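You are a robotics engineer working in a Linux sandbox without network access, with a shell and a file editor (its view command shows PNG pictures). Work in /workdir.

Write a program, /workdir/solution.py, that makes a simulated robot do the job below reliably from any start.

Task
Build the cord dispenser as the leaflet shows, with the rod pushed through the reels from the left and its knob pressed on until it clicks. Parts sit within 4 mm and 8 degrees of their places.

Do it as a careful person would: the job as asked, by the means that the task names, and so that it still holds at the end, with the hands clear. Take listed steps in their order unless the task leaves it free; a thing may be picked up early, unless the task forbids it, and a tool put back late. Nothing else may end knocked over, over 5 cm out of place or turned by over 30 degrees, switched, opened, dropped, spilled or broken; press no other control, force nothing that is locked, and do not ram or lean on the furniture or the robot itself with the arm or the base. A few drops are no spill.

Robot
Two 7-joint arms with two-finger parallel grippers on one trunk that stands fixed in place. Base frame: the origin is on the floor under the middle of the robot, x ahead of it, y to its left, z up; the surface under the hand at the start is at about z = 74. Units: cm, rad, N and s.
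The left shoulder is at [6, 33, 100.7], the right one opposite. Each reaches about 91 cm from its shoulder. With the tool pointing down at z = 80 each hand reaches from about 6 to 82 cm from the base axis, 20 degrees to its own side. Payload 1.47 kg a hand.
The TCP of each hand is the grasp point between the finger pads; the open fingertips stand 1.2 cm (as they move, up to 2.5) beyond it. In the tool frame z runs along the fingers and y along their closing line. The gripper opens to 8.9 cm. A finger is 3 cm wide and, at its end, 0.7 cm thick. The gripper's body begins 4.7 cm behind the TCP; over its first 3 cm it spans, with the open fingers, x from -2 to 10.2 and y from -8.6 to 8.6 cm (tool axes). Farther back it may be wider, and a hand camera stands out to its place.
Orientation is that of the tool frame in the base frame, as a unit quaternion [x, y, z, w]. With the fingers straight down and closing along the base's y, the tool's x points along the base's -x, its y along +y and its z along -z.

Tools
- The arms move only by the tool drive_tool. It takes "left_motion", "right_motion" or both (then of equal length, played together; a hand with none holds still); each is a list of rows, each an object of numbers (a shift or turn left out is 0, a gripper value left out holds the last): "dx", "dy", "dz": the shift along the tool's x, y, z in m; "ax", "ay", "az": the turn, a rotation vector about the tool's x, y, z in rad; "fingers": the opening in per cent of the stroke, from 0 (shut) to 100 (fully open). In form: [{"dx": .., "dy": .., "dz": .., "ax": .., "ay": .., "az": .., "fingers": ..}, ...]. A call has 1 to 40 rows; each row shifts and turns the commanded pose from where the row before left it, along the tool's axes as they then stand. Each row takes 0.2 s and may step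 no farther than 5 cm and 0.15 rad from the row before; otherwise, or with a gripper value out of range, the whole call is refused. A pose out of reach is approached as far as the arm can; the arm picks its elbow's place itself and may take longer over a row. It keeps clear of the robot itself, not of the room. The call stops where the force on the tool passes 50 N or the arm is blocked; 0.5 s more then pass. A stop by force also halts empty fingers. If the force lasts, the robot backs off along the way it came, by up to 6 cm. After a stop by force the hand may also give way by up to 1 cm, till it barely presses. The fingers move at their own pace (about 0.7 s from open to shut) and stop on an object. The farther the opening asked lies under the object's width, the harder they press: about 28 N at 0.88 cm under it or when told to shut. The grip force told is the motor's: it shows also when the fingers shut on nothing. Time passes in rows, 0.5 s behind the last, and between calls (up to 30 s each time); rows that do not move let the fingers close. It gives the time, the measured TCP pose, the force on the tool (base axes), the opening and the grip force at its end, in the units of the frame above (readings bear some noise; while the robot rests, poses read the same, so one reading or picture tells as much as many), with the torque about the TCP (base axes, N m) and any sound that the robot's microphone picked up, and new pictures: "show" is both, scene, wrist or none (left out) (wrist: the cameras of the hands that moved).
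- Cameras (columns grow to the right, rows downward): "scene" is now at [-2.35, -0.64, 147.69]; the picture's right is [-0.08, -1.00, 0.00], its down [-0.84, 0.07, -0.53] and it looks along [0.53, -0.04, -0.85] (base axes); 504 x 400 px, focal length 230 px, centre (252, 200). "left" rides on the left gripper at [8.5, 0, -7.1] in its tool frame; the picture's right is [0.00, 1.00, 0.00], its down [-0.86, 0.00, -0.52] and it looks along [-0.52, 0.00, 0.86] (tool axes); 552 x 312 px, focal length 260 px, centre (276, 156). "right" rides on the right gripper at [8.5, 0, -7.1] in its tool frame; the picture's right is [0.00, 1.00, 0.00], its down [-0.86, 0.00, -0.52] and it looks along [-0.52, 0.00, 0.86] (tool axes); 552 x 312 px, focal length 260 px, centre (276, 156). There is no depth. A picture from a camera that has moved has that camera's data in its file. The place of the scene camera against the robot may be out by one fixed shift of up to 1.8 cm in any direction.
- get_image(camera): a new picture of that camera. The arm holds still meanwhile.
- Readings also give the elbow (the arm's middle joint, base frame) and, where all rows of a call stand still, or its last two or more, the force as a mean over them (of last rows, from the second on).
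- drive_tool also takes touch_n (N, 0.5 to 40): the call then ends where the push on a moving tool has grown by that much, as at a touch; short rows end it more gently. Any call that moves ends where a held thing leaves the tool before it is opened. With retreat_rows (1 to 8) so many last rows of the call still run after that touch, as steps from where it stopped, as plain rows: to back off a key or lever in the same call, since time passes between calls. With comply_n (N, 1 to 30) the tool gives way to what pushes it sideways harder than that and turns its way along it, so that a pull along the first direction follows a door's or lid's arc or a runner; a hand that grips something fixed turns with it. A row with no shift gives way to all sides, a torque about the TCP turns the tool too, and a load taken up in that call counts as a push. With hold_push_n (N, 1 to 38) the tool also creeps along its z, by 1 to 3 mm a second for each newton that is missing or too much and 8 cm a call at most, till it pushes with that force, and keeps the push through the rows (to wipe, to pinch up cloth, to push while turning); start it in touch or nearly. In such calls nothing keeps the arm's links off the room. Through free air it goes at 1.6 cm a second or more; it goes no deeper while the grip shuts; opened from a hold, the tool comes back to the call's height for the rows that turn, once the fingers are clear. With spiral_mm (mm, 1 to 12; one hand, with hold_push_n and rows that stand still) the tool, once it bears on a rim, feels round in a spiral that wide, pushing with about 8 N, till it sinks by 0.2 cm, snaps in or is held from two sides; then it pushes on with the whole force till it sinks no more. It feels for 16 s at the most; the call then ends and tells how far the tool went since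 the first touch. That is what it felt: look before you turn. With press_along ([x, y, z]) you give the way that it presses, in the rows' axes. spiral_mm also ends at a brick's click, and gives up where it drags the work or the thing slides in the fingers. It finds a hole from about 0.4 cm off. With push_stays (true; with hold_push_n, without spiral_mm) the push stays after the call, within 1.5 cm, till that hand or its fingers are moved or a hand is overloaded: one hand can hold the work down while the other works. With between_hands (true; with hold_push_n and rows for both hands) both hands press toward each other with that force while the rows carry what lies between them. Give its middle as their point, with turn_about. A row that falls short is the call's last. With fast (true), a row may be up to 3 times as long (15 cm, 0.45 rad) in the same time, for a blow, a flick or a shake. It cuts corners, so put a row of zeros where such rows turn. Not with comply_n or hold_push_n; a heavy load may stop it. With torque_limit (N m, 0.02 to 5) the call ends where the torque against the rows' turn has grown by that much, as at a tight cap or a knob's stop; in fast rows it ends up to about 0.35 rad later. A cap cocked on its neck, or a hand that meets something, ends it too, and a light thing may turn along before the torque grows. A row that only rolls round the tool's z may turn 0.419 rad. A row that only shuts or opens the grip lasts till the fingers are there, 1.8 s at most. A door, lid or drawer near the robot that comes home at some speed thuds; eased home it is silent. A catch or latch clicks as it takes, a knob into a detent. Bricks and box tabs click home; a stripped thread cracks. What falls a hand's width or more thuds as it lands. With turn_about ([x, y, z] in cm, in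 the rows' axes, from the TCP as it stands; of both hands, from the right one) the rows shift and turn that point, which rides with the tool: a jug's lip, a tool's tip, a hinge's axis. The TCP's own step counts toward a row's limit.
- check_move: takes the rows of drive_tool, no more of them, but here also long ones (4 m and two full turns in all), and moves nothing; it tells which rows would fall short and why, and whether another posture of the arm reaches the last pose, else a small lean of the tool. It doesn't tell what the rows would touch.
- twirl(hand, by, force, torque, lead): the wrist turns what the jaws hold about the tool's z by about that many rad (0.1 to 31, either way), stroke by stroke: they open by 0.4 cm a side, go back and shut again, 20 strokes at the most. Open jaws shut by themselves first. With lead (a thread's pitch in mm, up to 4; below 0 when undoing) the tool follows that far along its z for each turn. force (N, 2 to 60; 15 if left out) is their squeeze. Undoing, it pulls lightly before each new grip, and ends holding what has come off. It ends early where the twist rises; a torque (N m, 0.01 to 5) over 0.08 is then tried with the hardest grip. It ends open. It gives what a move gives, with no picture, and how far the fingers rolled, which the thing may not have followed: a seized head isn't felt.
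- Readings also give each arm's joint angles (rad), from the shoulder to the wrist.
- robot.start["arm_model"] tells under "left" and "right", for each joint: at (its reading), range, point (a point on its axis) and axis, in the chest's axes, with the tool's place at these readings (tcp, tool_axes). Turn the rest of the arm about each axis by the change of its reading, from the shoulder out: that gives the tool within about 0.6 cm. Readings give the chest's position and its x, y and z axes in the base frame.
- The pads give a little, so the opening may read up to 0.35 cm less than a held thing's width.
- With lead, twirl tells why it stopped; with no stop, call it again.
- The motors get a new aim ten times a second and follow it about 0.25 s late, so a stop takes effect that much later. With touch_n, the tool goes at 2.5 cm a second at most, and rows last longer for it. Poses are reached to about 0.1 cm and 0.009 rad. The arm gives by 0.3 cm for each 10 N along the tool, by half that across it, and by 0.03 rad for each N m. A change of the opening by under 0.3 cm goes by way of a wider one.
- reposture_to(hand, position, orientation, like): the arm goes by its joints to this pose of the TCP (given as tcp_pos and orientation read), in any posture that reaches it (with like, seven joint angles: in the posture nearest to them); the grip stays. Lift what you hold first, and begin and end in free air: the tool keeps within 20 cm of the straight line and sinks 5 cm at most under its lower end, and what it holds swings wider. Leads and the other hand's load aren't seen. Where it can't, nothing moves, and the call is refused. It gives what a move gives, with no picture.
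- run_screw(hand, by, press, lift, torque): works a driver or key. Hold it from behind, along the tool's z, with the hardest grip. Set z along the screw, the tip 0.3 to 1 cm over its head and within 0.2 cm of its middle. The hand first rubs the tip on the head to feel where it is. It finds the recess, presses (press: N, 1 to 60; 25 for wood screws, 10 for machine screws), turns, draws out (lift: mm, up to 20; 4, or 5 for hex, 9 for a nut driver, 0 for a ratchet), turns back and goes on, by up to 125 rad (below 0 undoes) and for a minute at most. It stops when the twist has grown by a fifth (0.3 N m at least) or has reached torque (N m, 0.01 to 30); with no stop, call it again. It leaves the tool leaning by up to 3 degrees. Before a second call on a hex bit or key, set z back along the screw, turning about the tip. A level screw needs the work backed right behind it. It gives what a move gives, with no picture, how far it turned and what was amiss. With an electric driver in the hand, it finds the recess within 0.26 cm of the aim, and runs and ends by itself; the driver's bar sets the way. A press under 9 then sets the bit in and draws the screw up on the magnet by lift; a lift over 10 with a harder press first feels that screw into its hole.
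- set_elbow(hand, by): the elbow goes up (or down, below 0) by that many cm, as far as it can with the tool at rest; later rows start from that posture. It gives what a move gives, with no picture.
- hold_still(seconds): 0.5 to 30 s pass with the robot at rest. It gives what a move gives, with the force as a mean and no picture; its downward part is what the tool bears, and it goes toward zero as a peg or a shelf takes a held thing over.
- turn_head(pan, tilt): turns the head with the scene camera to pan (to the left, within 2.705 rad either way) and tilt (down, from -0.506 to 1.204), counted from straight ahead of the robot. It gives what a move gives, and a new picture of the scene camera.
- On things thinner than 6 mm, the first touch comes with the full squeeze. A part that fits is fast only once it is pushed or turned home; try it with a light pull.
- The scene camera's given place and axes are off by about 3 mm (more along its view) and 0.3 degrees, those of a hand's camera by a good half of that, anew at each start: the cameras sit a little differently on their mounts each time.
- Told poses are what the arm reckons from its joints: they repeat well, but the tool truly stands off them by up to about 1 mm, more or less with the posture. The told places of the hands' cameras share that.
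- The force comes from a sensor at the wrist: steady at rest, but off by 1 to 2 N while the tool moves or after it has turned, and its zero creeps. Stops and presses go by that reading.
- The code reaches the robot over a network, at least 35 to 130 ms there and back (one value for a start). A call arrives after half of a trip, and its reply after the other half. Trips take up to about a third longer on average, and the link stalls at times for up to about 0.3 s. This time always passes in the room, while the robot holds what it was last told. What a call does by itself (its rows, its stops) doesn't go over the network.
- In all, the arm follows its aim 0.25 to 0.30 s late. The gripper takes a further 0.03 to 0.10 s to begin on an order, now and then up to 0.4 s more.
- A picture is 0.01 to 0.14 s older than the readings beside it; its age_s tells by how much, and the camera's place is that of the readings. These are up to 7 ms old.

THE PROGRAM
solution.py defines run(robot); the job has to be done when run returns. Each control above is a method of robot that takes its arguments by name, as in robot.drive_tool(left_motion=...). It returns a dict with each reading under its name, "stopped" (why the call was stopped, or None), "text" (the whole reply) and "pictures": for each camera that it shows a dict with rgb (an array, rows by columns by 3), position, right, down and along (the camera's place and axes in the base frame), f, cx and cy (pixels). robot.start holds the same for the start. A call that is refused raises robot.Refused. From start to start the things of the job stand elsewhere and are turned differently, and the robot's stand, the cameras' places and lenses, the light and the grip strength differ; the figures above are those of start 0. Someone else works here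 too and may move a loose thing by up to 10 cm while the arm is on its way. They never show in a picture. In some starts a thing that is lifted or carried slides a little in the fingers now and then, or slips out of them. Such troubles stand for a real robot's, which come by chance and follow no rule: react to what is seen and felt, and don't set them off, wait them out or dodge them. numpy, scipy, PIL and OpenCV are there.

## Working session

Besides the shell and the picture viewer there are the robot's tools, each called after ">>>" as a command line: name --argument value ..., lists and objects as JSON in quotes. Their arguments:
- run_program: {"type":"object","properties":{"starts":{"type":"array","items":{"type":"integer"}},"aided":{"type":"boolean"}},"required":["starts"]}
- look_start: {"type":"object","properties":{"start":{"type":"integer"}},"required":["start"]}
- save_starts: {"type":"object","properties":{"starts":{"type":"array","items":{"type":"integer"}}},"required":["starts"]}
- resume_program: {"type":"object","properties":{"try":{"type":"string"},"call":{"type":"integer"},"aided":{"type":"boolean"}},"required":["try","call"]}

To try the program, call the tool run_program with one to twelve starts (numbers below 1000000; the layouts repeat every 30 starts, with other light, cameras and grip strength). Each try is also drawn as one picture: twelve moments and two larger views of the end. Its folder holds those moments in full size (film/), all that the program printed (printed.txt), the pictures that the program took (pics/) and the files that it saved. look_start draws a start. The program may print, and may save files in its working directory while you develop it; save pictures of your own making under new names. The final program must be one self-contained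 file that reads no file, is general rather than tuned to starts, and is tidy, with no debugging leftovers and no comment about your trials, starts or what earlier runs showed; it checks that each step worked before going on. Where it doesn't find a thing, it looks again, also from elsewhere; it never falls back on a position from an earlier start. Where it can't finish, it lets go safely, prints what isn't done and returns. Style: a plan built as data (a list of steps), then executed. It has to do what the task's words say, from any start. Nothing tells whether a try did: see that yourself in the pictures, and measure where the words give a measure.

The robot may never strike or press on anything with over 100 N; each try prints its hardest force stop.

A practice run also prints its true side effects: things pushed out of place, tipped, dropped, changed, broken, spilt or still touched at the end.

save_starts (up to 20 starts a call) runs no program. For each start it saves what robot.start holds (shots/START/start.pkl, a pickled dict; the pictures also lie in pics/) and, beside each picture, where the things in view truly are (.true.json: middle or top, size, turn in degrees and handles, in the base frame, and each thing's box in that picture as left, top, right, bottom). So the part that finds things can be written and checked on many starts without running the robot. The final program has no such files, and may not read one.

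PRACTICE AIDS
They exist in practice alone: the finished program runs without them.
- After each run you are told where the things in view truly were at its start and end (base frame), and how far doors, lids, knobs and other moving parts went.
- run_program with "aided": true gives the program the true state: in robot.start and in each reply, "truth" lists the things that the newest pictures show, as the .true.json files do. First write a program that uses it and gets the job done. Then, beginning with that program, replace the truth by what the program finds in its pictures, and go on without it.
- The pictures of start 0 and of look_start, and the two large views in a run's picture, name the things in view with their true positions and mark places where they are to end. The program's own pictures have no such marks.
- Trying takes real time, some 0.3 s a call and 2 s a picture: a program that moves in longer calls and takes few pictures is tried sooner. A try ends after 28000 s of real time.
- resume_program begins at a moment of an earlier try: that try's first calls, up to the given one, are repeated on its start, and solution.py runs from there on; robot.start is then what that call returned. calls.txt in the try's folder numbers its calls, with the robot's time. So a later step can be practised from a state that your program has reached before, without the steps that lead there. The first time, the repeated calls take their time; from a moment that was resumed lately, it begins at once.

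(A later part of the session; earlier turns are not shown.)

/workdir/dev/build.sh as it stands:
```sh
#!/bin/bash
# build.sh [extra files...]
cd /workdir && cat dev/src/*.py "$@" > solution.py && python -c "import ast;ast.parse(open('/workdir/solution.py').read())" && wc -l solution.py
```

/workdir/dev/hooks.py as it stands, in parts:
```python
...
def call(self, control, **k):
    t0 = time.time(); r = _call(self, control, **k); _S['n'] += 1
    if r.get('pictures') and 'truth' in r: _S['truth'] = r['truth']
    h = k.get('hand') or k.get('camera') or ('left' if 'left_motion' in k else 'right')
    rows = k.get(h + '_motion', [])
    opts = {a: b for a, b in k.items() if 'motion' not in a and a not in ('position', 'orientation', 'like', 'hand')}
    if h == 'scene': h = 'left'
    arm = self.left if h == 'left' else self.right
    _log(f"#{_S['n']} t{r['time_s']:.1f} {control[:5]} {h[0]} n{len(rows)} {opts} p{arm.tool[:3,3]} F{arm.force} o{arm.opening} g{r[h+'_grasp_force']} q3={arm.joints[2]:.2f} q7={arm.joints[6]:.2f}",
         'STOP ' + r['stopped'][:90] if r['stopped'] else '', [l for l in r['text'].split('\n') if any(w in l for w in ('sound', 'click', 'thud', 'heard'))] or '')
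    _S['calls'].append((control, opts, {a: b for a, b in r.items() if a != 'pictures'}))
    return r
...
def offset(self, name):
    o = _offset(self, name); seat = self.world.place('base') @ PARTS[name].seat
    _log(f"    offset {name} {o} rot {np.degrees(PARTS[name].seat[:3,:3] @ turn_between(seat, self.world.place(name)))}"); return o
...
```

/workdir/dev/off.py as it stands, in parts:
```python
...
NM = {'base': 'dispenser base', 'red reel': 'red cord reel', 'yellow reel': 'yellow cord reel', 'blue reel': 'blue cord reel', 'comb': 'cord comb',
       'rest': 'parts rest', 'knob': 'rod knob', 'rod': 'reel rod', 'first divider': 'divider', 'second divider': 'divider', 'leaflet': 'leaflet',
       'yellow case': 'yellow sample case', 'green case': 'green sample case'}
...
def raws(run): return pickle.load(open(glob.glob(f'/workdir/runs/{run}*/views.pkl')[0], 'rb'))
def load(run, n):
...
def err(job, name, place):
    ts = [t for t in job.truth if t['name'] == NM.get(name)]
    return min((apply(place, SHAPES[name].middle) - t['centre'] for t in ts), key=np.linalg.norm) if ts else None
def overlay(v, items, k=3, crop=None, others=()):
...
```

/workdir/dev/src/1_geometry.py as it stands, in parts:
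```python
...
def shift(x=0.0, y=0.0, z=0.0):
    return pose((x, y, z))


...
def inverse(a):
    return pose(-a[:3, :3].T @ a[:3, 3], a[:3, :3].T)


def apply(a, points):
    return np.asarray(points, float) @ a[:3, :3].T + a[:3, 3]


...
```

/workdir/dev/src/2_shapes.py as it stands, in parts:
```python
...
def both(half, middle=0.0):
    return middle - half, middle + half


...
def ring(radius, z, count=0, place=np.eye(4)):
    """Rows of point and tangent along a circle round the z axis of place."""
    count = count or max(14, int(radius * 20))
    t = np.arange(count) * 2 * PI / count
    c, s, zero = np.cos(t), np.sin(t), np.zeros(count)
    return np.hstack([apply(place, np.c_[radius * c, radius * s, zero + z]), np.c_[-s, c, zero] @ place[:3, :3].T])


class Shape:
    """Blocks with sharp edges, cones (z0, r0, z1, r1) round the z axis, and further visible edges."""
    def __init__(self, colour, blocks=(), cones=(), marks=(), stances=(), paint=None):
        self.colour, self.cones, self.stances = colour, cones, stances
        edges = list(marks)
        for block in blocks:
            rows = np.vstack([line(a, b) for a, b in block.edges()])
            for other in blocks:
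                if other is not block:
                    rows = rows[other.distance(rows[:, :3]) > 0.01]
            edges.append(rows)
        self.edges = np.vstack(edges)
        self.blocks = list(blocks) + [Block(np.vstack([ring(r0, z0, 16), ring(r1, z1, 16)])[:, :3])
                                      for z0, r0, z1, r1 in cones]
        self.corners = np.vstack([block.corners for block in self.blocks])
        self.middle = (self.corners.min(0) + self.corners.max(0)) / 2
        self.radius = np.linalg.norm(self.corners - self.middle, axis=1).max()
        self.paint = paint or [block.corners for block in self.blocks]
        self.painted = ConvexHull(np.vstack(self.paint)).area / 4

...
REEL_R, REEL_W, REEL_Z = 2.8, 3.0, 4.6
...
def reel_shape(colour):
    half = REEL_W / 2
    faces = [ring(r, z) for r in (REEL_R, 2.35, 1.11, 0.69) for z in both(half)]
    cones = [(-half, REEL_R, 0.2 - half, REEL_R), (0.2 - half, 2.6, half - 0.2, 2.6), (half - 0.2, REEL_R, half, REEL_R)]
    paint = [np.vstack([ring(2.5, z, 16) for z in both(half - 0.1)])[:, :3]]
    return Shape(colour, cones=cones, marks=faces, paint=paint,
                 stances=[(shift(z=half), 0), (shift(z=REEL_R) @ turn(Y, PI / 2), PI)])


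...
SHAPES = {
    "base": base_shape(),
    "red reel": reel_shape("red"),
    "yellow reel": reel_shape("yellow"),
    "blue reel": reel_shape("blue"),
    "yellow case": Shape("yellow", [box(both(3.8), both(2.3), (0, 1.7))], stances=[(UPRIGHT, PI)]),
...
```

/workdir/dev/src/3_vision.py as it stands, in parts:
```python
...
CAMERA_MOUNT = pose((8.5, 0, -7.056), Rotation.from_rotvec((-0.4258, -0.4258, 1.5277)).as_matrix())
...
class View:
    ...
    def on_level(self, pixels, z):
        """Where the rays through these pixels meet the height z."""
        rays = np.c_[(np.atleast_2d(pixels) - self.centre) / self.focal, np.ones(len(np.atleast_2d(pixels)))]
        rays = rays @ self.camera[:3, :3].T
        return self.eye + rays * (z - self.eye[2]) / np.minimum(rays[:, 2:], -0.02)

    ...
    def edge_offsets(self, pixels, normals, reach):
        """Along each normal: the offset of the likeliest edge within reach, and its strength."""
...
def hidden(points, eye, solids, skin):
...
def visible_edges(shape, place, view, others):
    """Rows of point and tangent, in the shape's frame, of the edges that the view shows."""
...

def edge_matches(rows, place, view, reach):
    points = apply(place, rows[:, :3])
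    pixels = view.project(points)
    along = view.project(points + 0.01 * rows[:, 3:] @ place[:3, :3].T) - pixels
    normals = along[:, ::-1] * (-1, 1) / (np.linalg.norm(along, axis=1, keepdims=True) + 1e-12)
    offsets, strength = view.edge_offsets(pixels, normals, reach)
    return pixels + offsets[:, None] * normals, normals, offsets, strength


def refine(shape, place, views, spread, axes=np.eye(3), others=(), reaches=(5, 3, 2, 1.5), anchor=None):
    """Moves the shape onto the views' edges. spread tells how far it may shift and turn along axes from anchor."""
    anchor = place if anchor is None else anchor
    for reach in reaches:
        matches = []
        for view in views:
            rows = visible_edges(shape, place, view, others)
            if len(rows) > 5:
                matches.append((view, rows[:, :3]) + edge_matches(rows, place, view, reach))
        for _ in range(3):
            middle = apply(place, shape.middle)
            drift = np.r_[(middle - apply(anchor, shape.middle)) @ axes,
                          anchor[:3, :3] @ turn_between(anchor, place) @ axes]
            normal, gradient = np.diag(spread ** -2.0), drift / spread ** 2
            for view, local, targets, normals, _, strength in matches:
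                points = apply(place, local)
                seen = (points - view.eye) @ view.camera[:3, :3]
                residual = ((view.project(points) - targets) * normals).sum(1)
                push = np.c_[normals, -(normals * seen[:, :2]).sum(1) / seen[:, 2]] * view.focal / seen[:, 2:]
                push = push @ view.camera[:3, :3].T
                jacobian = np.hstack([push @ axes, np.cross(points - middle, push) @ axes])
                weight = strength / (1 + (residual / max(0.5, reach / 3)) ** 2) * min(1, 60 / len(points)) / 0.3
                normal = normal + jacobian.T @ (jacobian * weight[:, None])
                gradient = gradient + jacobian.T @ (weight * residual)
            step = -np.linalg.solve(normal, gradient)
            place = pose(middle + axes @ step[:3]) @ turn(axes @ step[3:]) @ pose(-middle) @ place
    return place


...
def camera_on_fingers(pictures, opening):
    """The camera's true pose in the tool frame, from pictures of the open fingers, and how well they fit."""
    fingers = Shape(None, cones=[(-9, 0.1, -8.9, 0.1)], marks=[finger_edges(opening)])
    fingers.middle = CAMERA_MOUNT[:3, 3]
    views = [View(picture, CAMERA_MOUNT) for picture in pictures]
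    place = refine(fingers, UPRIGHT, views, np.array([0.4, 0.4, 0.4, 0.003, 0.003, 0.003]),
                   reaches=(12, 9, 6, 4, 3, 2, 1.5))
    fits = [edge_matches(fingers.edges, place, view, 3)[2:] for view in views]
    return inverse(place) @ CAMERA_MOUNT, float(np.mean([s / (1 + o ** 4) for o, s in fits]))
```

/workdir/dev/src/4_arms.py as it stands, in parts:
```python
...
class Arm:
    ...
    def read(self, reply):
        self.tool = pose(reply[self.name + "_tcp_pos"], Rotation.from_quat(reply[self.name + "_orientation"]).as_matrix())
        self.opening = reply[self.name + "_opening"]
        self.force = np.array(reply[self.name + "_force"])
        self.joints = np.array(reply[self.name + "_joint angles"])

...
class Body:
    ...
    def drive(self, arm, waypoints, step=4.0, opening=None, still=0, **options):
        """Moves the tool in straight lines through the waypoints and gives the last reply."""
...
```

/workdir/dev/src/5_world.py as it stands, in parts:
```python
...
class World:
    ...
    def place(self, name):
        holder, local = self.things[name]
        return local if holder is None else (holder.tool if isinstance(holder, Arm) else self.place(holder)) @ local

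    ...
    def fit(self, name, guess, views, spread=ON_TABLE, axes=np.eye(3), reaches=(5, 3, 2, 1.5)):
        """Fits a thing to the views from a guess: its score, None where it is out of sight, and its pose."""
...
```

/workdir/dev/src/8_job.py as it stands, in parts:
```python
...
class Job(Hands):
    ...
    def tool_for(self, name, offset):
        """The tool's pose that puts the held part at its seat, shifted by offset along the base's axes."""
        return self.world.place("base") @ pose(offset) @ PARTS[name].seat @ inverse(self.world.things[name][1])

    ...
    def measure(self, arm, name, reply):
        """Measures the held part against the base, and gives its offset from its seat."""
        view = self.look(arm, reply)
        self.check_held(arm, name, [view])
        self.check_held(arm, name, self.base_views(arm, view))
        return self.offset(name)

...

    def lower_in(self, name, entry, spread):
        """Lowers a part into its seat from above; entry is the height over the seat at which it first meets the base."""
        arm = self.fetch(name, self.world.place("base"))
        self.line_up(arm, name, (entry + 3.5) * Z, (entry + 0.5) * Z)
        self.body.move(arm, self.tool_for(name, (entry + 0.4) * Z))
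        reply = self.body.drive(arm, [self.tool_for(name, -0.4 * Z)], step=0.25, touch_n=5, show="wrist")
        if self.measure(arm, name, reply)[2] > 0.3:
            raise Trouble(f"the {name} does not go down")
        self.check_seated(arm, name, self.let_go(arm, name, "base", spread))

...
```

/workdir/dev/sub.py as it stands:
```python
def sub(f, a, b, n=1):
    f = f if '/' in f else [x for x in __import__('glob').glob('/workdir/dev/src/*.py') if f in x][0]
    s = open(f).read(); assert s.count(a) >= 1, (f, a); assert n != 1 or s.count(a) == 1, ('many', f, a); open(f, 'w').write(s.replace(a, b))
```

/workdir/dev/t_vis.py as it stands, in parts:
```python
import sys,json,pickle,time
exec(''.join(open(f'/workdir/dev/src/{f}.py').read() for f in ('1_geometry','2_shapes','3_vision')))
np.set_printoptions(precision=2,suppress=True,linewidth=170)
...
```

```bash
cd /workdir; sed -n '/line_up/,$p' runs/015_start2/dev.log | cut -c1-190 | head -44; echo; grep -n "slipped\|left the" runs/015_start1/dev.log | cut -c1-200; sed -n '/line_up first/,$p' runs/015_start1/dev.log | grep -v "^  view" | cut -c1-190 | head -100
```

```text
> line_up first divider
> watch first divider
#24 t66.1 drive r n40 {} p[ 55.09 -11.2   93.47] F[ 3.  -1.9  2.4] o8.87 g0.1 q3=-1.03 q7=0.61  
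#25 t69.0 drive r n11 {} p[54.93 -8.47 91.41] F[ 2.2 -1.6  1.3] o8.87 g0.0 q3=-1.18 q7=1.62  
#26 t71.2 repos r n0 {} p[54.94 -8.39 91.45] F[ 2.2 -1.2  1.3] o8.87 g0.2 q3=0.00 q7=1.89  
#27 t72.3 drive r n2 {} p[54.93 -8.39 91.42] F[ 2.2 -1.3  1.4] o8.87 g0.0 q3=-0.00 q7=1.89  
#28 t74.9 drive l n9 {} p[58.26  2.15 87.36] F[ 0.4 -0.3  0.1] o5.68 g20.1 q3=0.13 q7=2.15  
#29 t76.0 drive l n2 {'show': 'wrist'} p[58.24  2.21 84.7 ] F[0.3 0.  0. ] o5.68 g19.5 q3=0.12 q7=2.15  
  view 13 left
    held1 first divider [0.76] first 0.76 n1 moved [0. 0. 0.] nominal+ [ 0.13  0.01 -0.59] rot [0.33 0.69 0.3 ] err[ 0.06 -0.29 -0.22]
    fit base 0.86 moved [-0.09  0.11  0.03] rot [0.06 0.01 0.12] err[-0.02 -0.06  0.12]
  view 14 right
    fit base 0.72 moved [ 0.05  0.18 -0.04] rot [0.06 0.07 0.15] err[0.04 0.12 0.08]
    held2 first divider [0.7] first 0.49 n91 moved [ 0.21 -0.03 -0.18] nominal+ [ 0.34 -0.02 -0.77] rot [ 0.3  -2.31  0.02] err[ 0.03 -0.08 -0.04]
    offset first divider [-0.02  0.1   5.51] rot [ 0.27 -3.08  0.11]
#30 t80.7 drive l n8 {'touch_n': 5, 'show': 'wrist'} p[58.18  2.01 81.59] F[ 0.4 -0.1 -0.4] o5.68 g20.0 q3=0.10 q7=2.19  
  view 15 left
    held1 first divider [0.74] first 0.74 n1 moved [0. 0. 0.] nominal+ [ 0.34 -0.02 -0.77] rot [ 0.3  -2.31  0.02] err[-0.04  0.01 -0.04]
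    fit base 0.81 moved [-0.01  0.   -0.01] rot [ 0.13  0.1  -0.02] err[-0.03 -0.06  0.12]
  view 16 right
    fit base 0.71 moved [ 0.06  0.2  -0.05] rot [-0.04  0.06  0.24] err[0.03 0.14 0.07]
    held2 first divider [0.7] first 0.70 n1 moved [-0.03 -0.01  0.  ] nominal+ [ 0.31 -0.04 -0.77] rot [ 0.09 -1.33 -0.02] err[-0.05 -0.02 -0.04]
    offset first divider [-0.01  0.03  2.42] rot [0.41 0.53 0.18]
#31 t81.9 drive l n1 {} p[58.19  1.98 81.53] F[ 0.2  0.1 -0.4] o5.68 g20.1 q3=0.10 q7=2.18  
#32 t83.5 drive l n11 {'touch_n': 5, 'show': 'wrist'} p[58.18  1.96 80.8 ] F[-0.3  0.   0.1] o5.68 g19.8 q3=0.10 q7=2.19 STOP stopped in row 5 (left hand): the force on the tool changed by a
  view 17 left
    held1 first divider [0.71] first 0.71 n1 moved [0. 0. 0.] nominal+ [ 0.31 -0.04 -0.77] rot [ 0.09 -1.33 -0.02] err[-0.05 -0.09 -0.04]
    fit base 0.79 moved [-0.01 -0.02 -0.01] rot [ 0.07  0.05 -0.04] err[-0.04 -0.08  0.1 ]
  view 18 right
    fit base 0.71 moved [ 0.06  0.21 -0.02] rot [-0.05  0.03  0.32] err[0.03 0.13 0.09]
    held2 first divider [0.73] first 0.73 n1 moved [-0.05  0.01  0.04] nominal+ [ 0.27 -0.02 -0.73] rot [ 0.21 -0.63  0.14] err[-0.04 -0.13 -0.07]
    offset first divider [0.07 0.05 1.61] rot [0.25 0.59 0.06]
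> recover
#33 t85.4 drive l n4 {} p[58.25  2.03 87.21] F[-0.2 -0.1  0. ] o5.68 g20.1 q3=0.10 q7=2.17  
> fetch first divider
> line_up first divider
> watch first divider
#34 t86.5 drive l n2 {'show': 'wrist'} p[58.26  2.15 84.61] F[-0.1 -0.2  0.2] o5.68 g20.2 q3=0.10 q7=2.16  
  view 19 left
    held1 first divider [0.74] first 0.74 n1 moved [0. 0. 0.] nominal+ [ 0.27 -0.02 -0.73] rot [ 0.21 -0.63  0.14] err[ 0.03 -0.06 -0.06]
    fit base 0.84 moved [0.02 0.02 0.02] rot [-0.01 -0.02  0.1 ] err[-0.02 -0.07  0.13]
  view 20 right
    fit base 0.72 moved [ 0.05  0.2  -0.04] rot [-0.01  0.06  0.15] err[0.04 0.14 0.08]
    held2 first divider [0.68] first 0.68 n1 moved [ 0.05  0.   -0.08] nominal+ [ 0.31 -0.02 -0.81] rot [ 0.18 -0.48  0.02] err[ 0.04 -0.01  0.01]

41:#14 t29.7 drive l n3 {'show': 'wrist'} p[53.94  0.65 81.54] F[ 0.6 -0.4  0. ] o0.0 g21.1 q3=-0.12 q7=-1.03 STOP stopped in row 3 (left hand): the held thing left the tool; the commanded pose is now
> line_up first divider
> watch first divider
#30 t79.9 drive r n9 {} p[ 50.53 -12.68  91.42] F[0.2 0.6 0.2] o8.88 g0.0 q3=0.20 q7=1.81  
#31 t81.0 drive r n2 {} p[ 50.49 -12.7   91.43] F[-0.3  0.5  0.3] o8.88 g0.0 q3=0.20 q7=1.81  
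#32 t84.0 drive l n12 {} p[54.06 -1.79 87.93] F[ 0.5  0.3 -0.1] o5.67 g26.1 q3=-0.12 q7=2.14  
#33 t85.1 drive l n2 {'show': 'wrist'} p[54.07 -1.75 85.31] F[0.4 0.  0. ] o5.67 g26.0 q3=-0.11 q7=2.14  
    held1 first divider [0.75] first 0.75 n1 moved [0. 0. 0.] nominal+ [0. 0. 0.] rot [0. 0. 0.] err[ 0.07 -0.16 -0.4 ]
    fit base 0.78 moved [-0.12 -0.04  0.04] rot [-0.09 -0.02  0.19] err[ 0.05 -0.01  0.07]
    fit base 0.84 moved [ 0.01  0.18 -0.03] rot [ 0.08 -0.03 -0.06] err[0.06 0.17 0.05]
    held2 first divider [0.59] first 0.59 n1 moved [-0.02 -0.01 -0.14] nominal+ [-0.02 -0.01 -0.14] rot [-0.05 -0.62 -0.18] err[ 0.06 -0.18 -0.26]
    offset first divider [0.04 0.08 5.54] rot [ 0.11 -0.74 -0.25]
#34 t87.7 drive l n8 {'touch_n': 5, 'show': 'wrist'} p[54.02 -1.83 82.21] F[ 0.2  0.2 -0.2] o5.67 g25.7 q3=-0.11 q7=2.14  
    held1 first divider [0.79] first 0.79 n1 moved [0. 0. 0.] nominal+ [-0.02 -0.01 -0.14] rot [-0.05 -0.62 -0.18] err[ 0.01 -0.13 -0.26]
    fit base 0.78 moved [-0.03  0.01 -0.01] rot [-0.04  0.03  0.03] err[ 0.02 -0.    0.07]
    fit base 0.83 moved [ 0.04  0.17 -0.03] rot [ 0.06 -0.05 -0.06] err[0.06 0.16 0.04]
    held2 first divider [0.81] first 0.81 n91 moved [ 0.18 -0.01 -0.21] nominal+ [ 0.16 -0.02 -0.35] rot [-0.26 -1.1   0.24] err[ 0.    0.04 -0.05]
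    offset first divider [-0.08  0.05  2.65] rot [ 0.27 -0.61 -0.69]
#35 t91.1 drive l n2 {'touch_n': 5, 'show': 'wrist'} p[54.   -1.97 82.02] F[-0.1  0.  -0.2] o5.67 g26.0 q3=-0.12 q7=2.16  
    held1 first divider [0.77] first 0.77 n1 moved [0. 0. 0.] nominal+ [ 0.16 -0.02 -0.35] rot [-0.26 -1.1   0.24] err[ 0.08  0.02 -0.04]
    fit base 0.79 moved [0.   0.01 0.01] rot [-0.04  0.06 -0.08] err[0.03 0.01 0.08]
    fit base 0.81 moved [ 0.03  0.16 -0.03] rot [ 0.08 -0.04  0.  ] err[0.06 0.16 0.05]
    held2 first divider [0.8] first 0.80 n1 moved [-0.01 -0.03 -0.02] nominal+ [ 0.15 -0.05 -0.37] rot [ 0.05 -0.07 -0.12] err[ 0.05  0.01 -0.02]
    offset first divider [ 0.01 -0.02  2.47] rot [-0.13  0.94  0.24]
#36 t92.5 drive l n2 {'touch_n': 5, 'show': 'wrist'} p[53.99 -1.94 82.01] F[-0.2  0.1 -0.1] o5.67 g26.3 q3=-0.11 q7=2.14  
    held1 first divider [0.77] first 0.77 n1 moved [0. 0. 0.] nominal+ [ 0.15 -0.05 -0.37] rot [ 0.05 -0.07 -0.12] err[ 0.05  0.01 -0.03]
    fit base 0.76 moved [ 0.   -0.01 -0.01] rot [0.03 0.04 0.23] err[ 0.04 -0.01  0.07]
    fit base 0.82 moved [ 0.03  0.18 -0.03] rot [ 0.07 -0.05 -0.2 ] err[0.06 0.17 0.04]
    held2 first divider [0.8] first 0.80 n1 moved [-0.01  0.01  0.01] nominal+ [ 0.14 -0.04 -0.36] rot [ 0.03 -0.03 -0.14] err[ 0.05 -0.   -0.04]
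    offset first divider [ 0.05 -0.03  2.46] rot [ 0.09 -0.02 -0.3 ]
#37 t93.7 drive l n1 {} p[54.11 -1.92 81.93] F[-0.2  0.  -0.1] o5.67 g25.6 q3=-0.11 q7=2.13  
#38 t96.7 drive l n11 {'touch_n': 5, 'show': 'wrist'} p[54.03 -1.92 79.56] F[-0.1  0.2  0.7] o5.67 g25.8 q3=-0.11 q7=2.14 STOP stopped in row 11 (left hand): the force on the tool changed by
    held1 first divider [0.71] first 0.71 n1 moved [0. 0. 0.] nominal+ [ 0.14 -0.04 -0.36] rot [ 0.03 -0.03 -0.14] err[0.09 0.02 0.01]
    fit base 0.7 moved [ 0.02 -0.01  0.02] rot [-0.12 -0.05 -0.17] err[ 0.05 -0.01  0.09]
    fit base 0.73 moved [ 0.01  0.17 -0.06] rot [ 0.1  -0.03 -0.04] err[0.06 0.16 0.03]
    held2 first divider [0.75] first 0.75 n1 moved [-0.02  0.02  0.01] nominal+ [ 0.12 -0.02 -0.35] rot [-0.09 -0.68 -0.41] err[ 0.11 -0.01  0.  ]
    offset first divider [ 0.06  0.03 -0.02] rot [ 0.16 -0.55  0.47]
> let_go first divider base
#39 t98.3 drive l n2 {} p[54.03 -1.92 79.56] F[0.  0.  0.4] o6.93 g0.1 q3=-0.11 q7=2.14  
#40 t100.0 drive l n5 {'show': 'wrist'} p[54.03 -1.96 87.56] F[ 0.4 -0.2  0.1] o6.93 g0.1 q3=-0.12 q7=2.15  
> check_seated first divider
    fit base 0.8 moved [-0.03 -0.01 -0.  ] rot [ 0.01  0.   -0.04] err[ 0.02 -0.02  0.09]
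    fit base 0.74 moved [ 0.03  0.18 -0.04] rot [ 0.14 -0.05  0.04] err[0.05 0.16 0.05]
    fit first divider 0.73 moved [ 0.04 -0.06 -0.05] rot [-1.   -0.29  0.26] err[ 0.08  0.   -0.03]
    offset first divider [ 0.05  0.04 -0.05] rot [ 0.3  -0.99  0.25]
> fetch second divider
> choose_way second divider
  way left->left cpu 0.1
> pick second divider
#41 t103.8 drive l n11 {} p[44.85 28.91 86.85] F[-0.4 -0.2 -0.1] o7.92 g0.0 q3=-0.28 q7=1.03  
#42 t104.8 drive l n2 {'show': 'wrist'} p[44.84 28.9  86.85] F[-0.6 -0.2 -0.2] o7.92 g0.1 q3=-0.28 q7=1.03  
    fit second divider 0.89 moved [ 0.05  0.1  -0.02] rot [-0.03 -0.05  0.28] err[-0.07 -0.14 -0.32]
#43 t106.1 drive l n1 {} p[44.88 29.01 84.82] F[-0.3 -0.3 -0.1] o7.92 g0.1 q3=-0.28 q7=1.02  
#44 t109.3 drive l n13 {'touch_n': 5, 'show': 'wrist'} p[44.84 28.92 78.79] F[ 0.1  0.  -0.4] o7.92 g0.0 q3=-0.27 q7=0.96  
    fit second divider 0.42 moved [0.01 0.02 0.17] rot [ 0.02 -0.01 -0.48] err[-0.06 -0.12 -0.15]
#45 t110.9 drive l n2 {} p[44.85 28.92 78.82] F[ 0.1  0.2 -0.4] o5.67 g25.8 q3=-0.27 q7=0.96  
#46 t112.5 drive l n5 {'show': 'wrist'} p[44.87 28.92 83.85] F[ 0.1  0.  -0.9] o5.67 g26.1 q3=-0.27 q7=1.01  
    held1 second divider [0.83] first 0.83 n1 moved [0. 0. 0.] nominal+ [0. 0. 0.] rot [0. 0. 0.] err[-0.13 -0.08 -0.36]
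> line_up second divider
> watch second divider
#47 t113.8 drive r n3 {} p[50.45 -8.46 91.51] F[0.2 0.1 0.2] o8.88 g0.1 q3=0.24 q7=1.93  
#48 t114.9 drive r n2 {} p[50.44 -8.46 91.5 ] F[0.  0.6 0. ] o8.88 g0.1 q3=0.24 q7=1.92  
#49 t117.6 drive l n10 {} p[54.04  2.56 87.8 ] F[0.4 0.2 0. ] o5.67 g24.8 q3=-0.10 q7=2.09  
#50 t118.6 drive l n2 {'show': 'wrist'} p[53.96  2.57 85.29] F[ 0.4 -0.1 -0.3] o5.67 g25.2 q3=-0.10 q7=2.08  
    held1 second divider [0.83] first 0.44 n91 moved [-0.03 -0.01  0.81] nominal+ [-0.03 -0.01  0.81] rot [-0.68 -1.61 -0.67] err[ 0.05 -0.19 -0.23]
    fit base 0.77 moved [ 0.01 -0.01  0.01] rot [0.04 0.02 0.14] err[ 0.03 -0.03  0.09]
    fit base 0.69 moved [ 0.06  0.18 -0.02] rot [ 0.08 -0.09 -0.19] err[0.08 0.15 0.07]
    held2 second divider [0.81] first 0.79 n91 moved [ 0.16 -0.02 -0.2 ] nominal+ [ 0.13 -0.03  0.61] rot [-0.23 -2.74 -0.24] err[ 0.03 -0.03 -0.03]
    offset second divider [-0.04 -0.06  4.76] rot [ 0.31 -2.98 -0.13]
#51 t124.6 drive l n6 {'touch_n': 5, 'show': 'wrist'} p[53.99  2.22 82.93] F[0.3 0.2 0.3] o5.67 g25.4 q3=-0.11 q7=2.12  
    held1 second divider [0.75] first 0.75 n1 moved [0. 0. 0.] nominal+ [ 0.13 -0.03  0.61] rot [-0.23 -2.74 -0.24] err[ 0.04 -0.02  0.01]
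    fit base 0.78 moved [ 0.01  0.02 -0.01] rot [0.1  0.06 0.03] err[ 0.04 -0.01  0.08]
    fit base 0.69 moved [0.05 0.16 0.01] rot [ 0.08 -0.13 -0.2 ] err[0.08 0.14 0.1 ]
    held2 second divider [0.79] first 0.79 n1 moved [-0.01  0.01  0.02] nominal+ [ 0.12 -0.02  0.63] rot [-0.09 -2.11 -0.04] err[ 0.05 -0.03 -0.  ]
    offset second divider [ 0.06 -0.07  2.4 ] rot [-0.18  0.38 -0.36]
#52 t125.8 drive l n1 {} p[53.98  2.21 82.83] F[0.2 0.2 0.4] o5.67 g25.5 q3=-0.11 q7=2.13  
#53 t128.8 drive l n11 {'touch_n': 5, 'show': 'wrist'} p[54.01  2.31 80.56] F[ 0.3 -0.5  1. ] o5.67 g25.3 q3=-0.11 q7=2.12 STOP stopped in row 11 (left hand): the force on the tool changed b
    held1 second divider [0.84] first 0.84 n1 moved [0. 0. 0.] nominal+ [ 0.12 -0.02  0.63] rot [-0.09 -2.11 -0.04] err[ 0.07  0.04 -0.08]
    fit base 0.79 moved [-0.02 -0.    0.02] rot [-0.03 -0.05 -0.09] err[ 0.02 -0.01  0.1 ]
    fit base 0.72 moved [ 0.07  0.15 -0.01] rot [ 0.09 -0.12 -0.09] err[0.08 0.14 0.09]
    held2 second divider [0.85] first 0.85 n1 moved [-0.02  0.01  0.01] nominal+ [ 0.1  -0.01  0.64] rot [-0.18 -2.35 -0.03] err[ 0.08  0.03 -0.08]
    offset second divider [ 0.01 -0.   -0.  ] rot [-0.04 -0.07  0.05]
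> let_go second divider base
#54 t130.4 drive l n2 {} p[54.    2.33 80.53] F[0.  0.1 0.1] o6.89 g0.1 q3=-0.11 q7=2.12  
#55 t132.1 drive l n5 {'show': 'wrist'} p[54.01  2.3  88.58] F[-0.3  0.1 -0.1] o6.89 g0.1 q3=-0.12 q7=2.12  
> check_seated second divider
    fit base 0.77 moved [ 0.01 -0.06 -0.07] rot [0.01 0.02 0.02] err[ 0.03 -0.07  0.03]
    fit base 0.8 moved [0.06 0.22 0.05] rot [ 0.09 -0.12 -0.1 ] err[0.08 0.15 0.08]
    fit second divider 0.87 moved [ 0.01  0.06 -0.02] rot [-0.22 -0.44  0.03] err[-0.01 -0.05 -0.08]
    offset second divider [-0.06  0.01 -0.02] rot [ 0.44 -0.22  0.02]
> fetch red reel
> choose_way red reel
  way right->left cpu 0.7
> pick red reel
#56 t138.4 drive r n22 {} p[ 37.92 -18.41  85.07] F[-0.1  0.5 -0.1] o7.79 g0.2 q3=0.18 q7=0.04  
#57 t139.5 drive r n2 {'show': 'wrist'} p[ 38.04 -18.51  84.43] F[0.2 0.4 0.6] o7.79 g0.1 q3=0.18 q7=0.04  
    fit red reel 0.84 moved [-0.1  -0.11 -0.01] rot [-0.02  0.06 10.97] err[ 0.03 -0.03 -0.02]
#58 t141.0 drive r n2 {} p[ 37.89 -18.63  82.4 ] F[0.2 0.5 0.3] o7.79 g0.1 q3=0.16 q7=-0.15  
#59 t144.2 drive r n13 {'touch_n': 5, 'show': 'wrist'} p[ 37.94 -18.59  76.43] F[-0.3 -0.2  0. ] o7.79 g0.0 q3=0.16 q7=-0.10  
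    fit red reel 0.44 moved [-0.14 -0.11 -0.08] rot [-0.08  0.09 12.36] err[-0.1  -0.14 -0.1 ]
#60 t145.3 drive r n2 {} p[ 37.87 -18.63  84.44] F[-0.4 -0.1  0.1] o7.79 g0.1 q3=0.17 q7=-0.15  
```

```bash
cd /workdir; sed -n '/fetch red/,$p' runs/015_start1/dev.log | grep -n "view\|fit red" | head -8; cat > /tmp/t.py <<'E'
exec(open('/workdir/dev/off.py').read())
ims=[]
R=raws('015_start1'); ns=[r['n'] for r in R if r['arm']=='right'][-16:][:0]
import re
log=open('/workdir/runs/015_start1/dev.log').read(); ns=[int(x) for x in re.findall(r'view (\d+)', log[log.index('fetch red'):])][:2]
for n in ns:
    job, v, arm = load('015_start1', n); w = job.world; name='red reel'
    s,p = w.fit(name, w.place(name), [v]); print(n, s, err(job,name,p))
    t=[t for t in job.truth if t['name']==NM[name]][0]; q=shift(*t['centre'])
    ims += [overlay(v, [(name,p)], 4, (p[:3,3], 90)), overlay(v, [], 4, (p[:3,3], 90))]
cv2.imwrite('/tmp/m.jpg', np.vstack([np.hstack(ims[:2]), np.hstack(ims[2:])]))
E
python /tmp/t.py
```

```text
7:  view 36 right
8:    fit red reel 0.84 moved [-0.1  -0.11 -0.01] rot [-0.02  0.06 10.97] err[ 0.03 -0.03 -0.02]
11:  view 37 right
12:    fit red reel 0.44 moved [-0.14 -0.11 -0.08] rot [-0.08  0.09 12.36] err[-0.1  -0.14 -0.1 ]
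18:  view 38 right
19:    fit red reel 0.83 moved [-0.01  0.   -0.02] rot [-0.03  0.08 14.44] err[ 0.02 -0.03 -0.04]
24:  view 39 right
25:    fit red reel 0.78 moved [-0.05 -0.02 -0.03] rot [-0.03  0.09  9.5 ] err[-0.02 -0.05 -0.07]
36 0.8362880802134801 [ 0.03 -0.03 -0.02]
37 0.4379509479893722 [-0.1  -0.14 -0.1 ]
```

View /tmp/m.jpg

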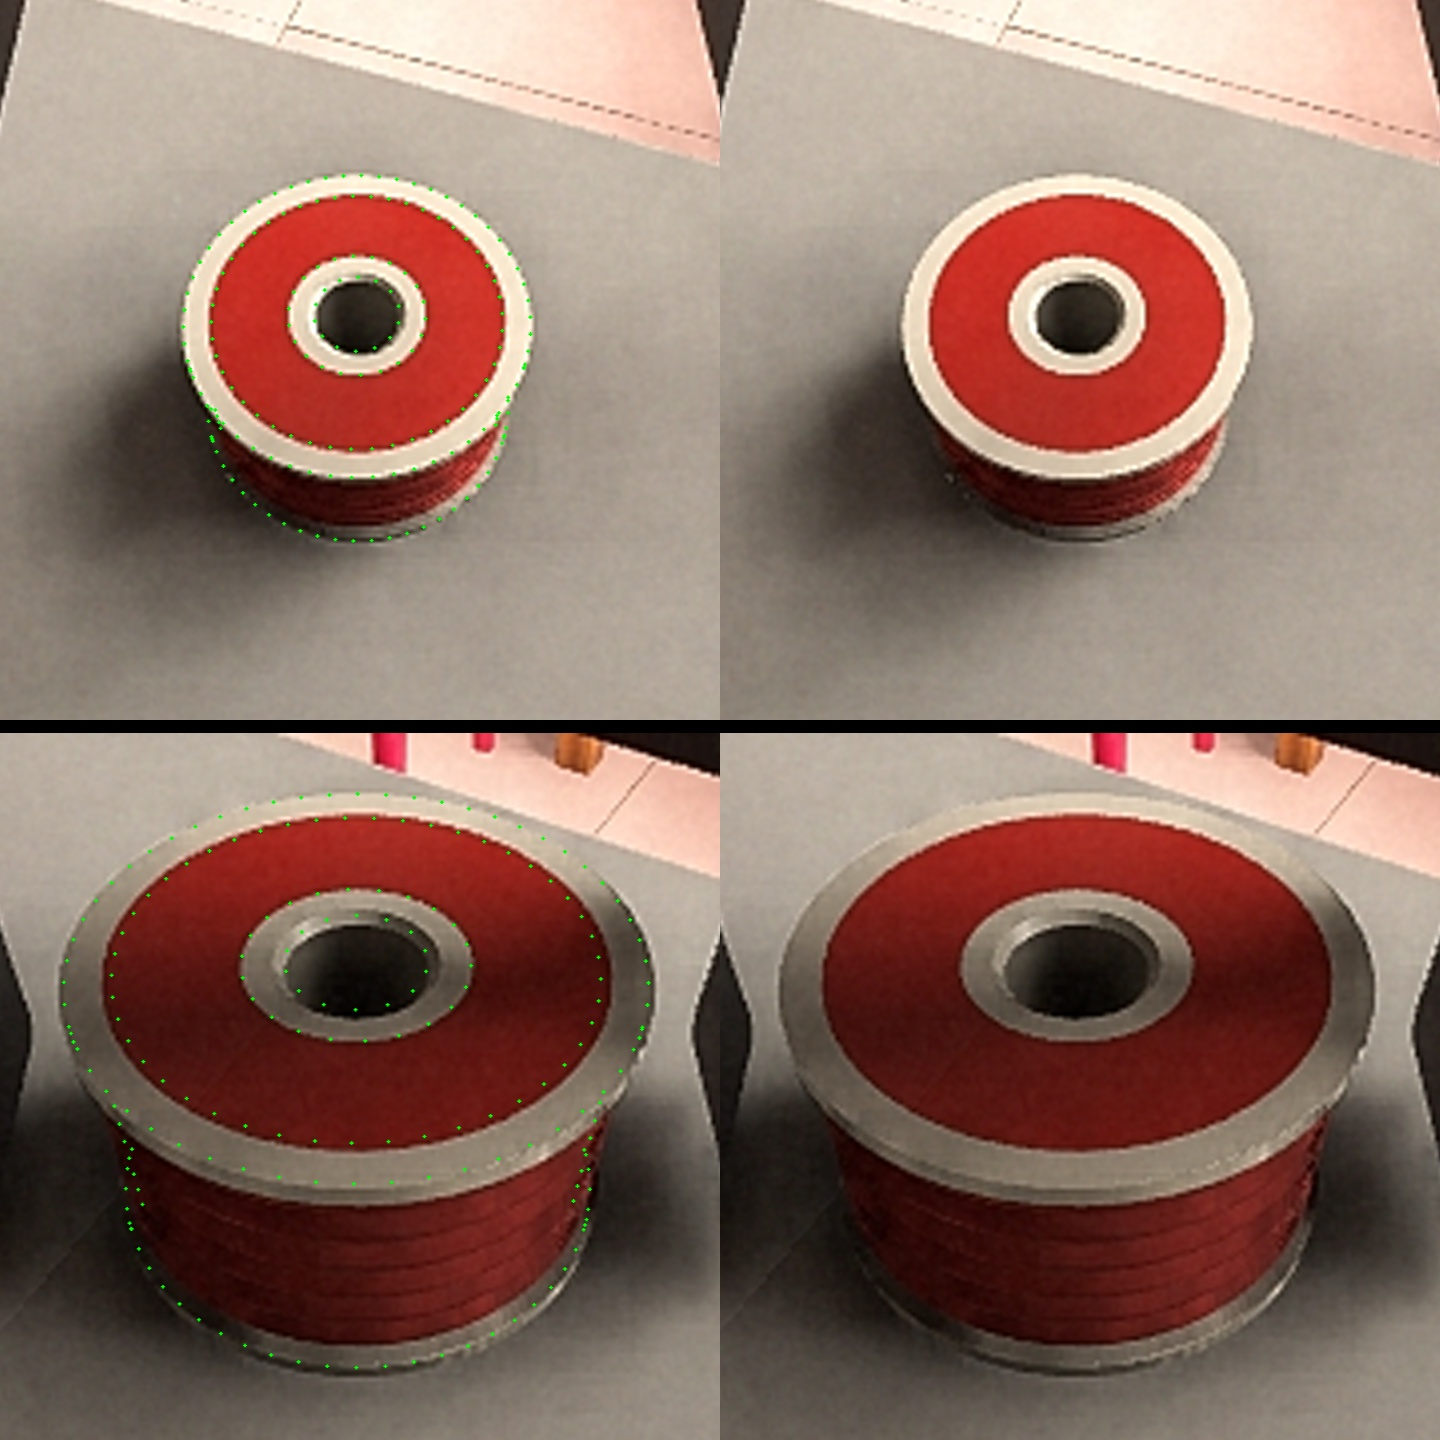

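```bash
cd /workdir && python - <<'E'
exec(open('/workdir/dev/sub.py').read())
sub('3_vision', """        matches = []
        for view in views:
            rows = visible_edges(shape, place, view, others)
            if len(rows) > 5:
                matches.append((view, rows[:, :3]) + edge_matches(rows, place, view, reach))
""", """        matches = []
        for view in views:
            rows = visible_edges(shape, place, view, others)
            if len(rows) > 5:
                matches.append((view, rows[:, :3]) + edge_matches(rows, place, view, reach))
""")
sub('3_vision', """    offsets, strength = view.edge_offsets(pixels, normals, reach)
    return pixels + offsets[:, None] * normals, normals, offsets, strength
""", """    nearness = max(1.0, 17 / np.linalg.norm(points.mean(0) - view.eye))
    offsets, strength = view.edge_offsets(pixels, normals, reach * nearness)
    return pixels + offsets[:, None] * normals, normals, offsets / nearness, strength
""")
sub('3_vision', "def edge_matches(rows, place, view, reach):\n", 'def edge_matches(rows, place, view, reach):\n    """For each edge point: the matching pixel, the normal there, the misfit and the strength of the edge."""\n')
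sub('3_vision', """            normal, gradient = np.diag(spread ** -2.0), drift / spread ** 2
""", """            normal, gradient = np.diag(spread ** -2.0), drift / spread ** 2
            if shape.round:
                normal[3:, 3:] += 1e6 * np.outer(place[:3, 2] @ axes, place[:3, 2] @ axes)
""")
sub('2_shapes', "self.colour, self.cones, self.stances = colour, cones, stances", "self.colour, self.cones, self.stances, self.round = colour, cones, stances, not blocks")
sub('3_vision', "    fingers.middle = CAMERA_MOUNT[:3, 3]\n", "    fingers.middle, fingers.round = CAMERA_MOUNT[:3, 3], False\n")
E
cat > /tmp/t.py <<'E'
exec(open('/workdir/dev/off.py').read())
# radial profiles of rings on the reel's top face and side, from views at a known height
for n in (36,37,38,39,40,41):
    job, v, arm = load('015_start1', n); w = job.world; name='red reel'
    t=[t for t in job.truth if t['name']==NM[name]][0]; q=shift(*t['centre'])
    sh = Shape('red', cones=[(-1.5,2.5,1.5,2.5)], marks=[ring(2.37,1.5,60), ring(1.11,1.5,40)])
    sh.cones=[]
    p = refine(sh, q, [v], np.array([1,1,.001,.001,.001,.001]), reaches=(6,4,3,2))
    out=[]
    for r,z in ((2.8,1.5),(2.37,1.5),(1.11,1.5),(.8,1.5),(.65,1.35),(2.8,1.3),(2.6,-1.3),(2.8,-1.3),(2.8,-1.5)):
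        rows=ring(r,z,60); pts=apply(p,rows[:,:3]); vis=~hidden(pts,v.eye,[(p,SHAPES[name].blocks)],0.08)
        if vis.sum()<5: out.append('-'); continue
        tg,nm,o,s=edge_matches(rows[vis],p,v,2)
        hit=apply(inverse(p), v.on_level(tg, p[2,3]+z)); out.append(f'{r},{z}:{np.median(np.hypot(hit[:,0],hit[:,1])):.2f}/{s.mean():.1f}')
    print(n, round(np.linalg.norm(v.eye-p[:3,3])), (p-q)[:3,3], *out)
E
python /tmp/t.py
```

```text
36 18 [ 0.05 -0.03  0.  ] 2.8,1.5:2.81/1.0 2.37,1.5:2.39/1.0 1.11,1.5:1.11/1.0 0.8,1.5:0.76/1.0 - 2.8,1.3:2.84/1.0 2.6,-1.3:2.62/0.9 2.8,-1.3:2.82/0.8 2.8,-1.5:2.80/0.9
37 12 [ 0.01 -0.07  0.  ] 2.8,1.5:2.81/0.9 2.37,1.5:2.41/1.0 1.11,1.5:1.10/1.0 0.8,1.5:0.79/1.0 - 2.8,1.3:2.82/0.9 2.6,-1.3:2.60/0.8 2.8,-1.3:2.82/0.9 2.8,-1.5:2.81/0.8
38 18 [ 0.05 -0.02  0.  ] 2.8,1.5:2.82/1.0 2.37,1.5:2.40/1.0 1.11,1.5:1.10/1.0 0.8,1.5:0.75/1.0 - 2.8,1.3:2.85/1.0 2.6,-1.3:2.62/0.9 2.8,-1.3:2.82/0.9 2.8,-1.5:2.81/0.9
39 18 [ 0.03 -0.03  0.  ] 2.8,1.5:2.82/1.0 2.37,1.5:2.40/1.0 1.11,1.5:1.11/1.0 0.8,1.5:0.75/1.0 - 2.8,1.3:2.86/1.0 2.6,-1.3:2.61/0.9 2.8,-1.3:2.81/0.9 2.8,-1.5:2.80/0.9
40 12 [-0.   -0.05  0.  ] 2.8,1.5:2.81/0.9 2.37,1.5:2.41/1.0 1.11,1.5:1.10/1.0 0.8,1.5:0.79/0.9 - 2.8,1.3:2.82/0.9 2.6,-1.3:2.59/0.8 2.8,-1.3:2.83/0.9 2.8,-1.5:2.82/0.9
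41 18 [ 0.04 -0.01  0.  ] 2.8,1.5:2.81/1.0 2.37,1.5:2.40/1.0 1.11,1.5:1.11/1.0 0.8,1.5:0.75/1.0 - 2.8,1.3:2.86/1.0 2.6,-1.3:2.63/0.9 2.8,-1.3:2.82/0.9 2.8,-1.5:2.81/0.9
```

```bash
cd /workdir && python - <<'E'
exec(open('/workdir/dev/sub.py').read())
sub('2_shapes', """    half = REEL_W / 2
    faces = [ring(r, z) for r in (REEL_R, 2.35, 1.11, 0.69) for z in both(half)]
    cones = [(-half, REEL_R, 0.2 - half, REEL_R), (0.2 - half, 2.6, half - 0.2, 2.6), (half - 0.2, REEL_R, half, REEL_R)]
""", """    half, inner = REEL_W / 2, REEL_W / 2 - 0.23
    faces = [ring(r, z) for r in (REEL_R, 2.4, 1.1, 0.76) for z in both(half)]
    faces += [ring(r, z) for r in (REEL_R, 2.6) for z in both(inner)]
    cones = [(-half, REEL_R, -inner, REEL_R), (-inner, 2.6, inner, 2.6), (inner, REEL_R, half, REEL_R)]
""")
sub('8_job', """        reply = self.body.drive(arm, [self.tool_for(name, -0.4 * Z)], step=0.25, touch_n=5, show="wrist")
        if self.measure(arm, name, reply)[2] > 0.3:
""", """        self.body.drive(arm, [self.tool_for(name, -0.4 * Z)], step=0.25, touch_n=5)
        if self.offset(name)[2] > 0.3:
            self.feel_in(arm, -Z)
        if self.measure(arm, name, None)[2] > 0.3:
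""")
sub('8_job', """    def lower_in(self""", """    def feel_in(self, arm, direction):
        \"\"\"Feels round with a light push for the opening whose rim the held part has met.\"\"\"
        along = (direction @ arm.tool[:3, :3]).tolist()
        self.body.drive(arm, [arm.aim], still=2, hold_push_n=8, spiral_mm=3, press_along=along)
        arm.aim = arm.tool

    def lower_in(self""")
sub('dev/hooks.py', "'STOP ' + r['stopped'][:90] if r['stopped'] else '',", "'STOP ' + r['stopped'][:(600 if 'spiral_mm' in k else 90)].replace('stopped in ', '').replace('the force on the tool changed by as much as was', 'touch') if r['stopped'] else '', r['text'][:500] if 'spiral_mm' in k else '',")
E
dev/build.sh dev/hooks.py
```

```text
1525 solution.py
```

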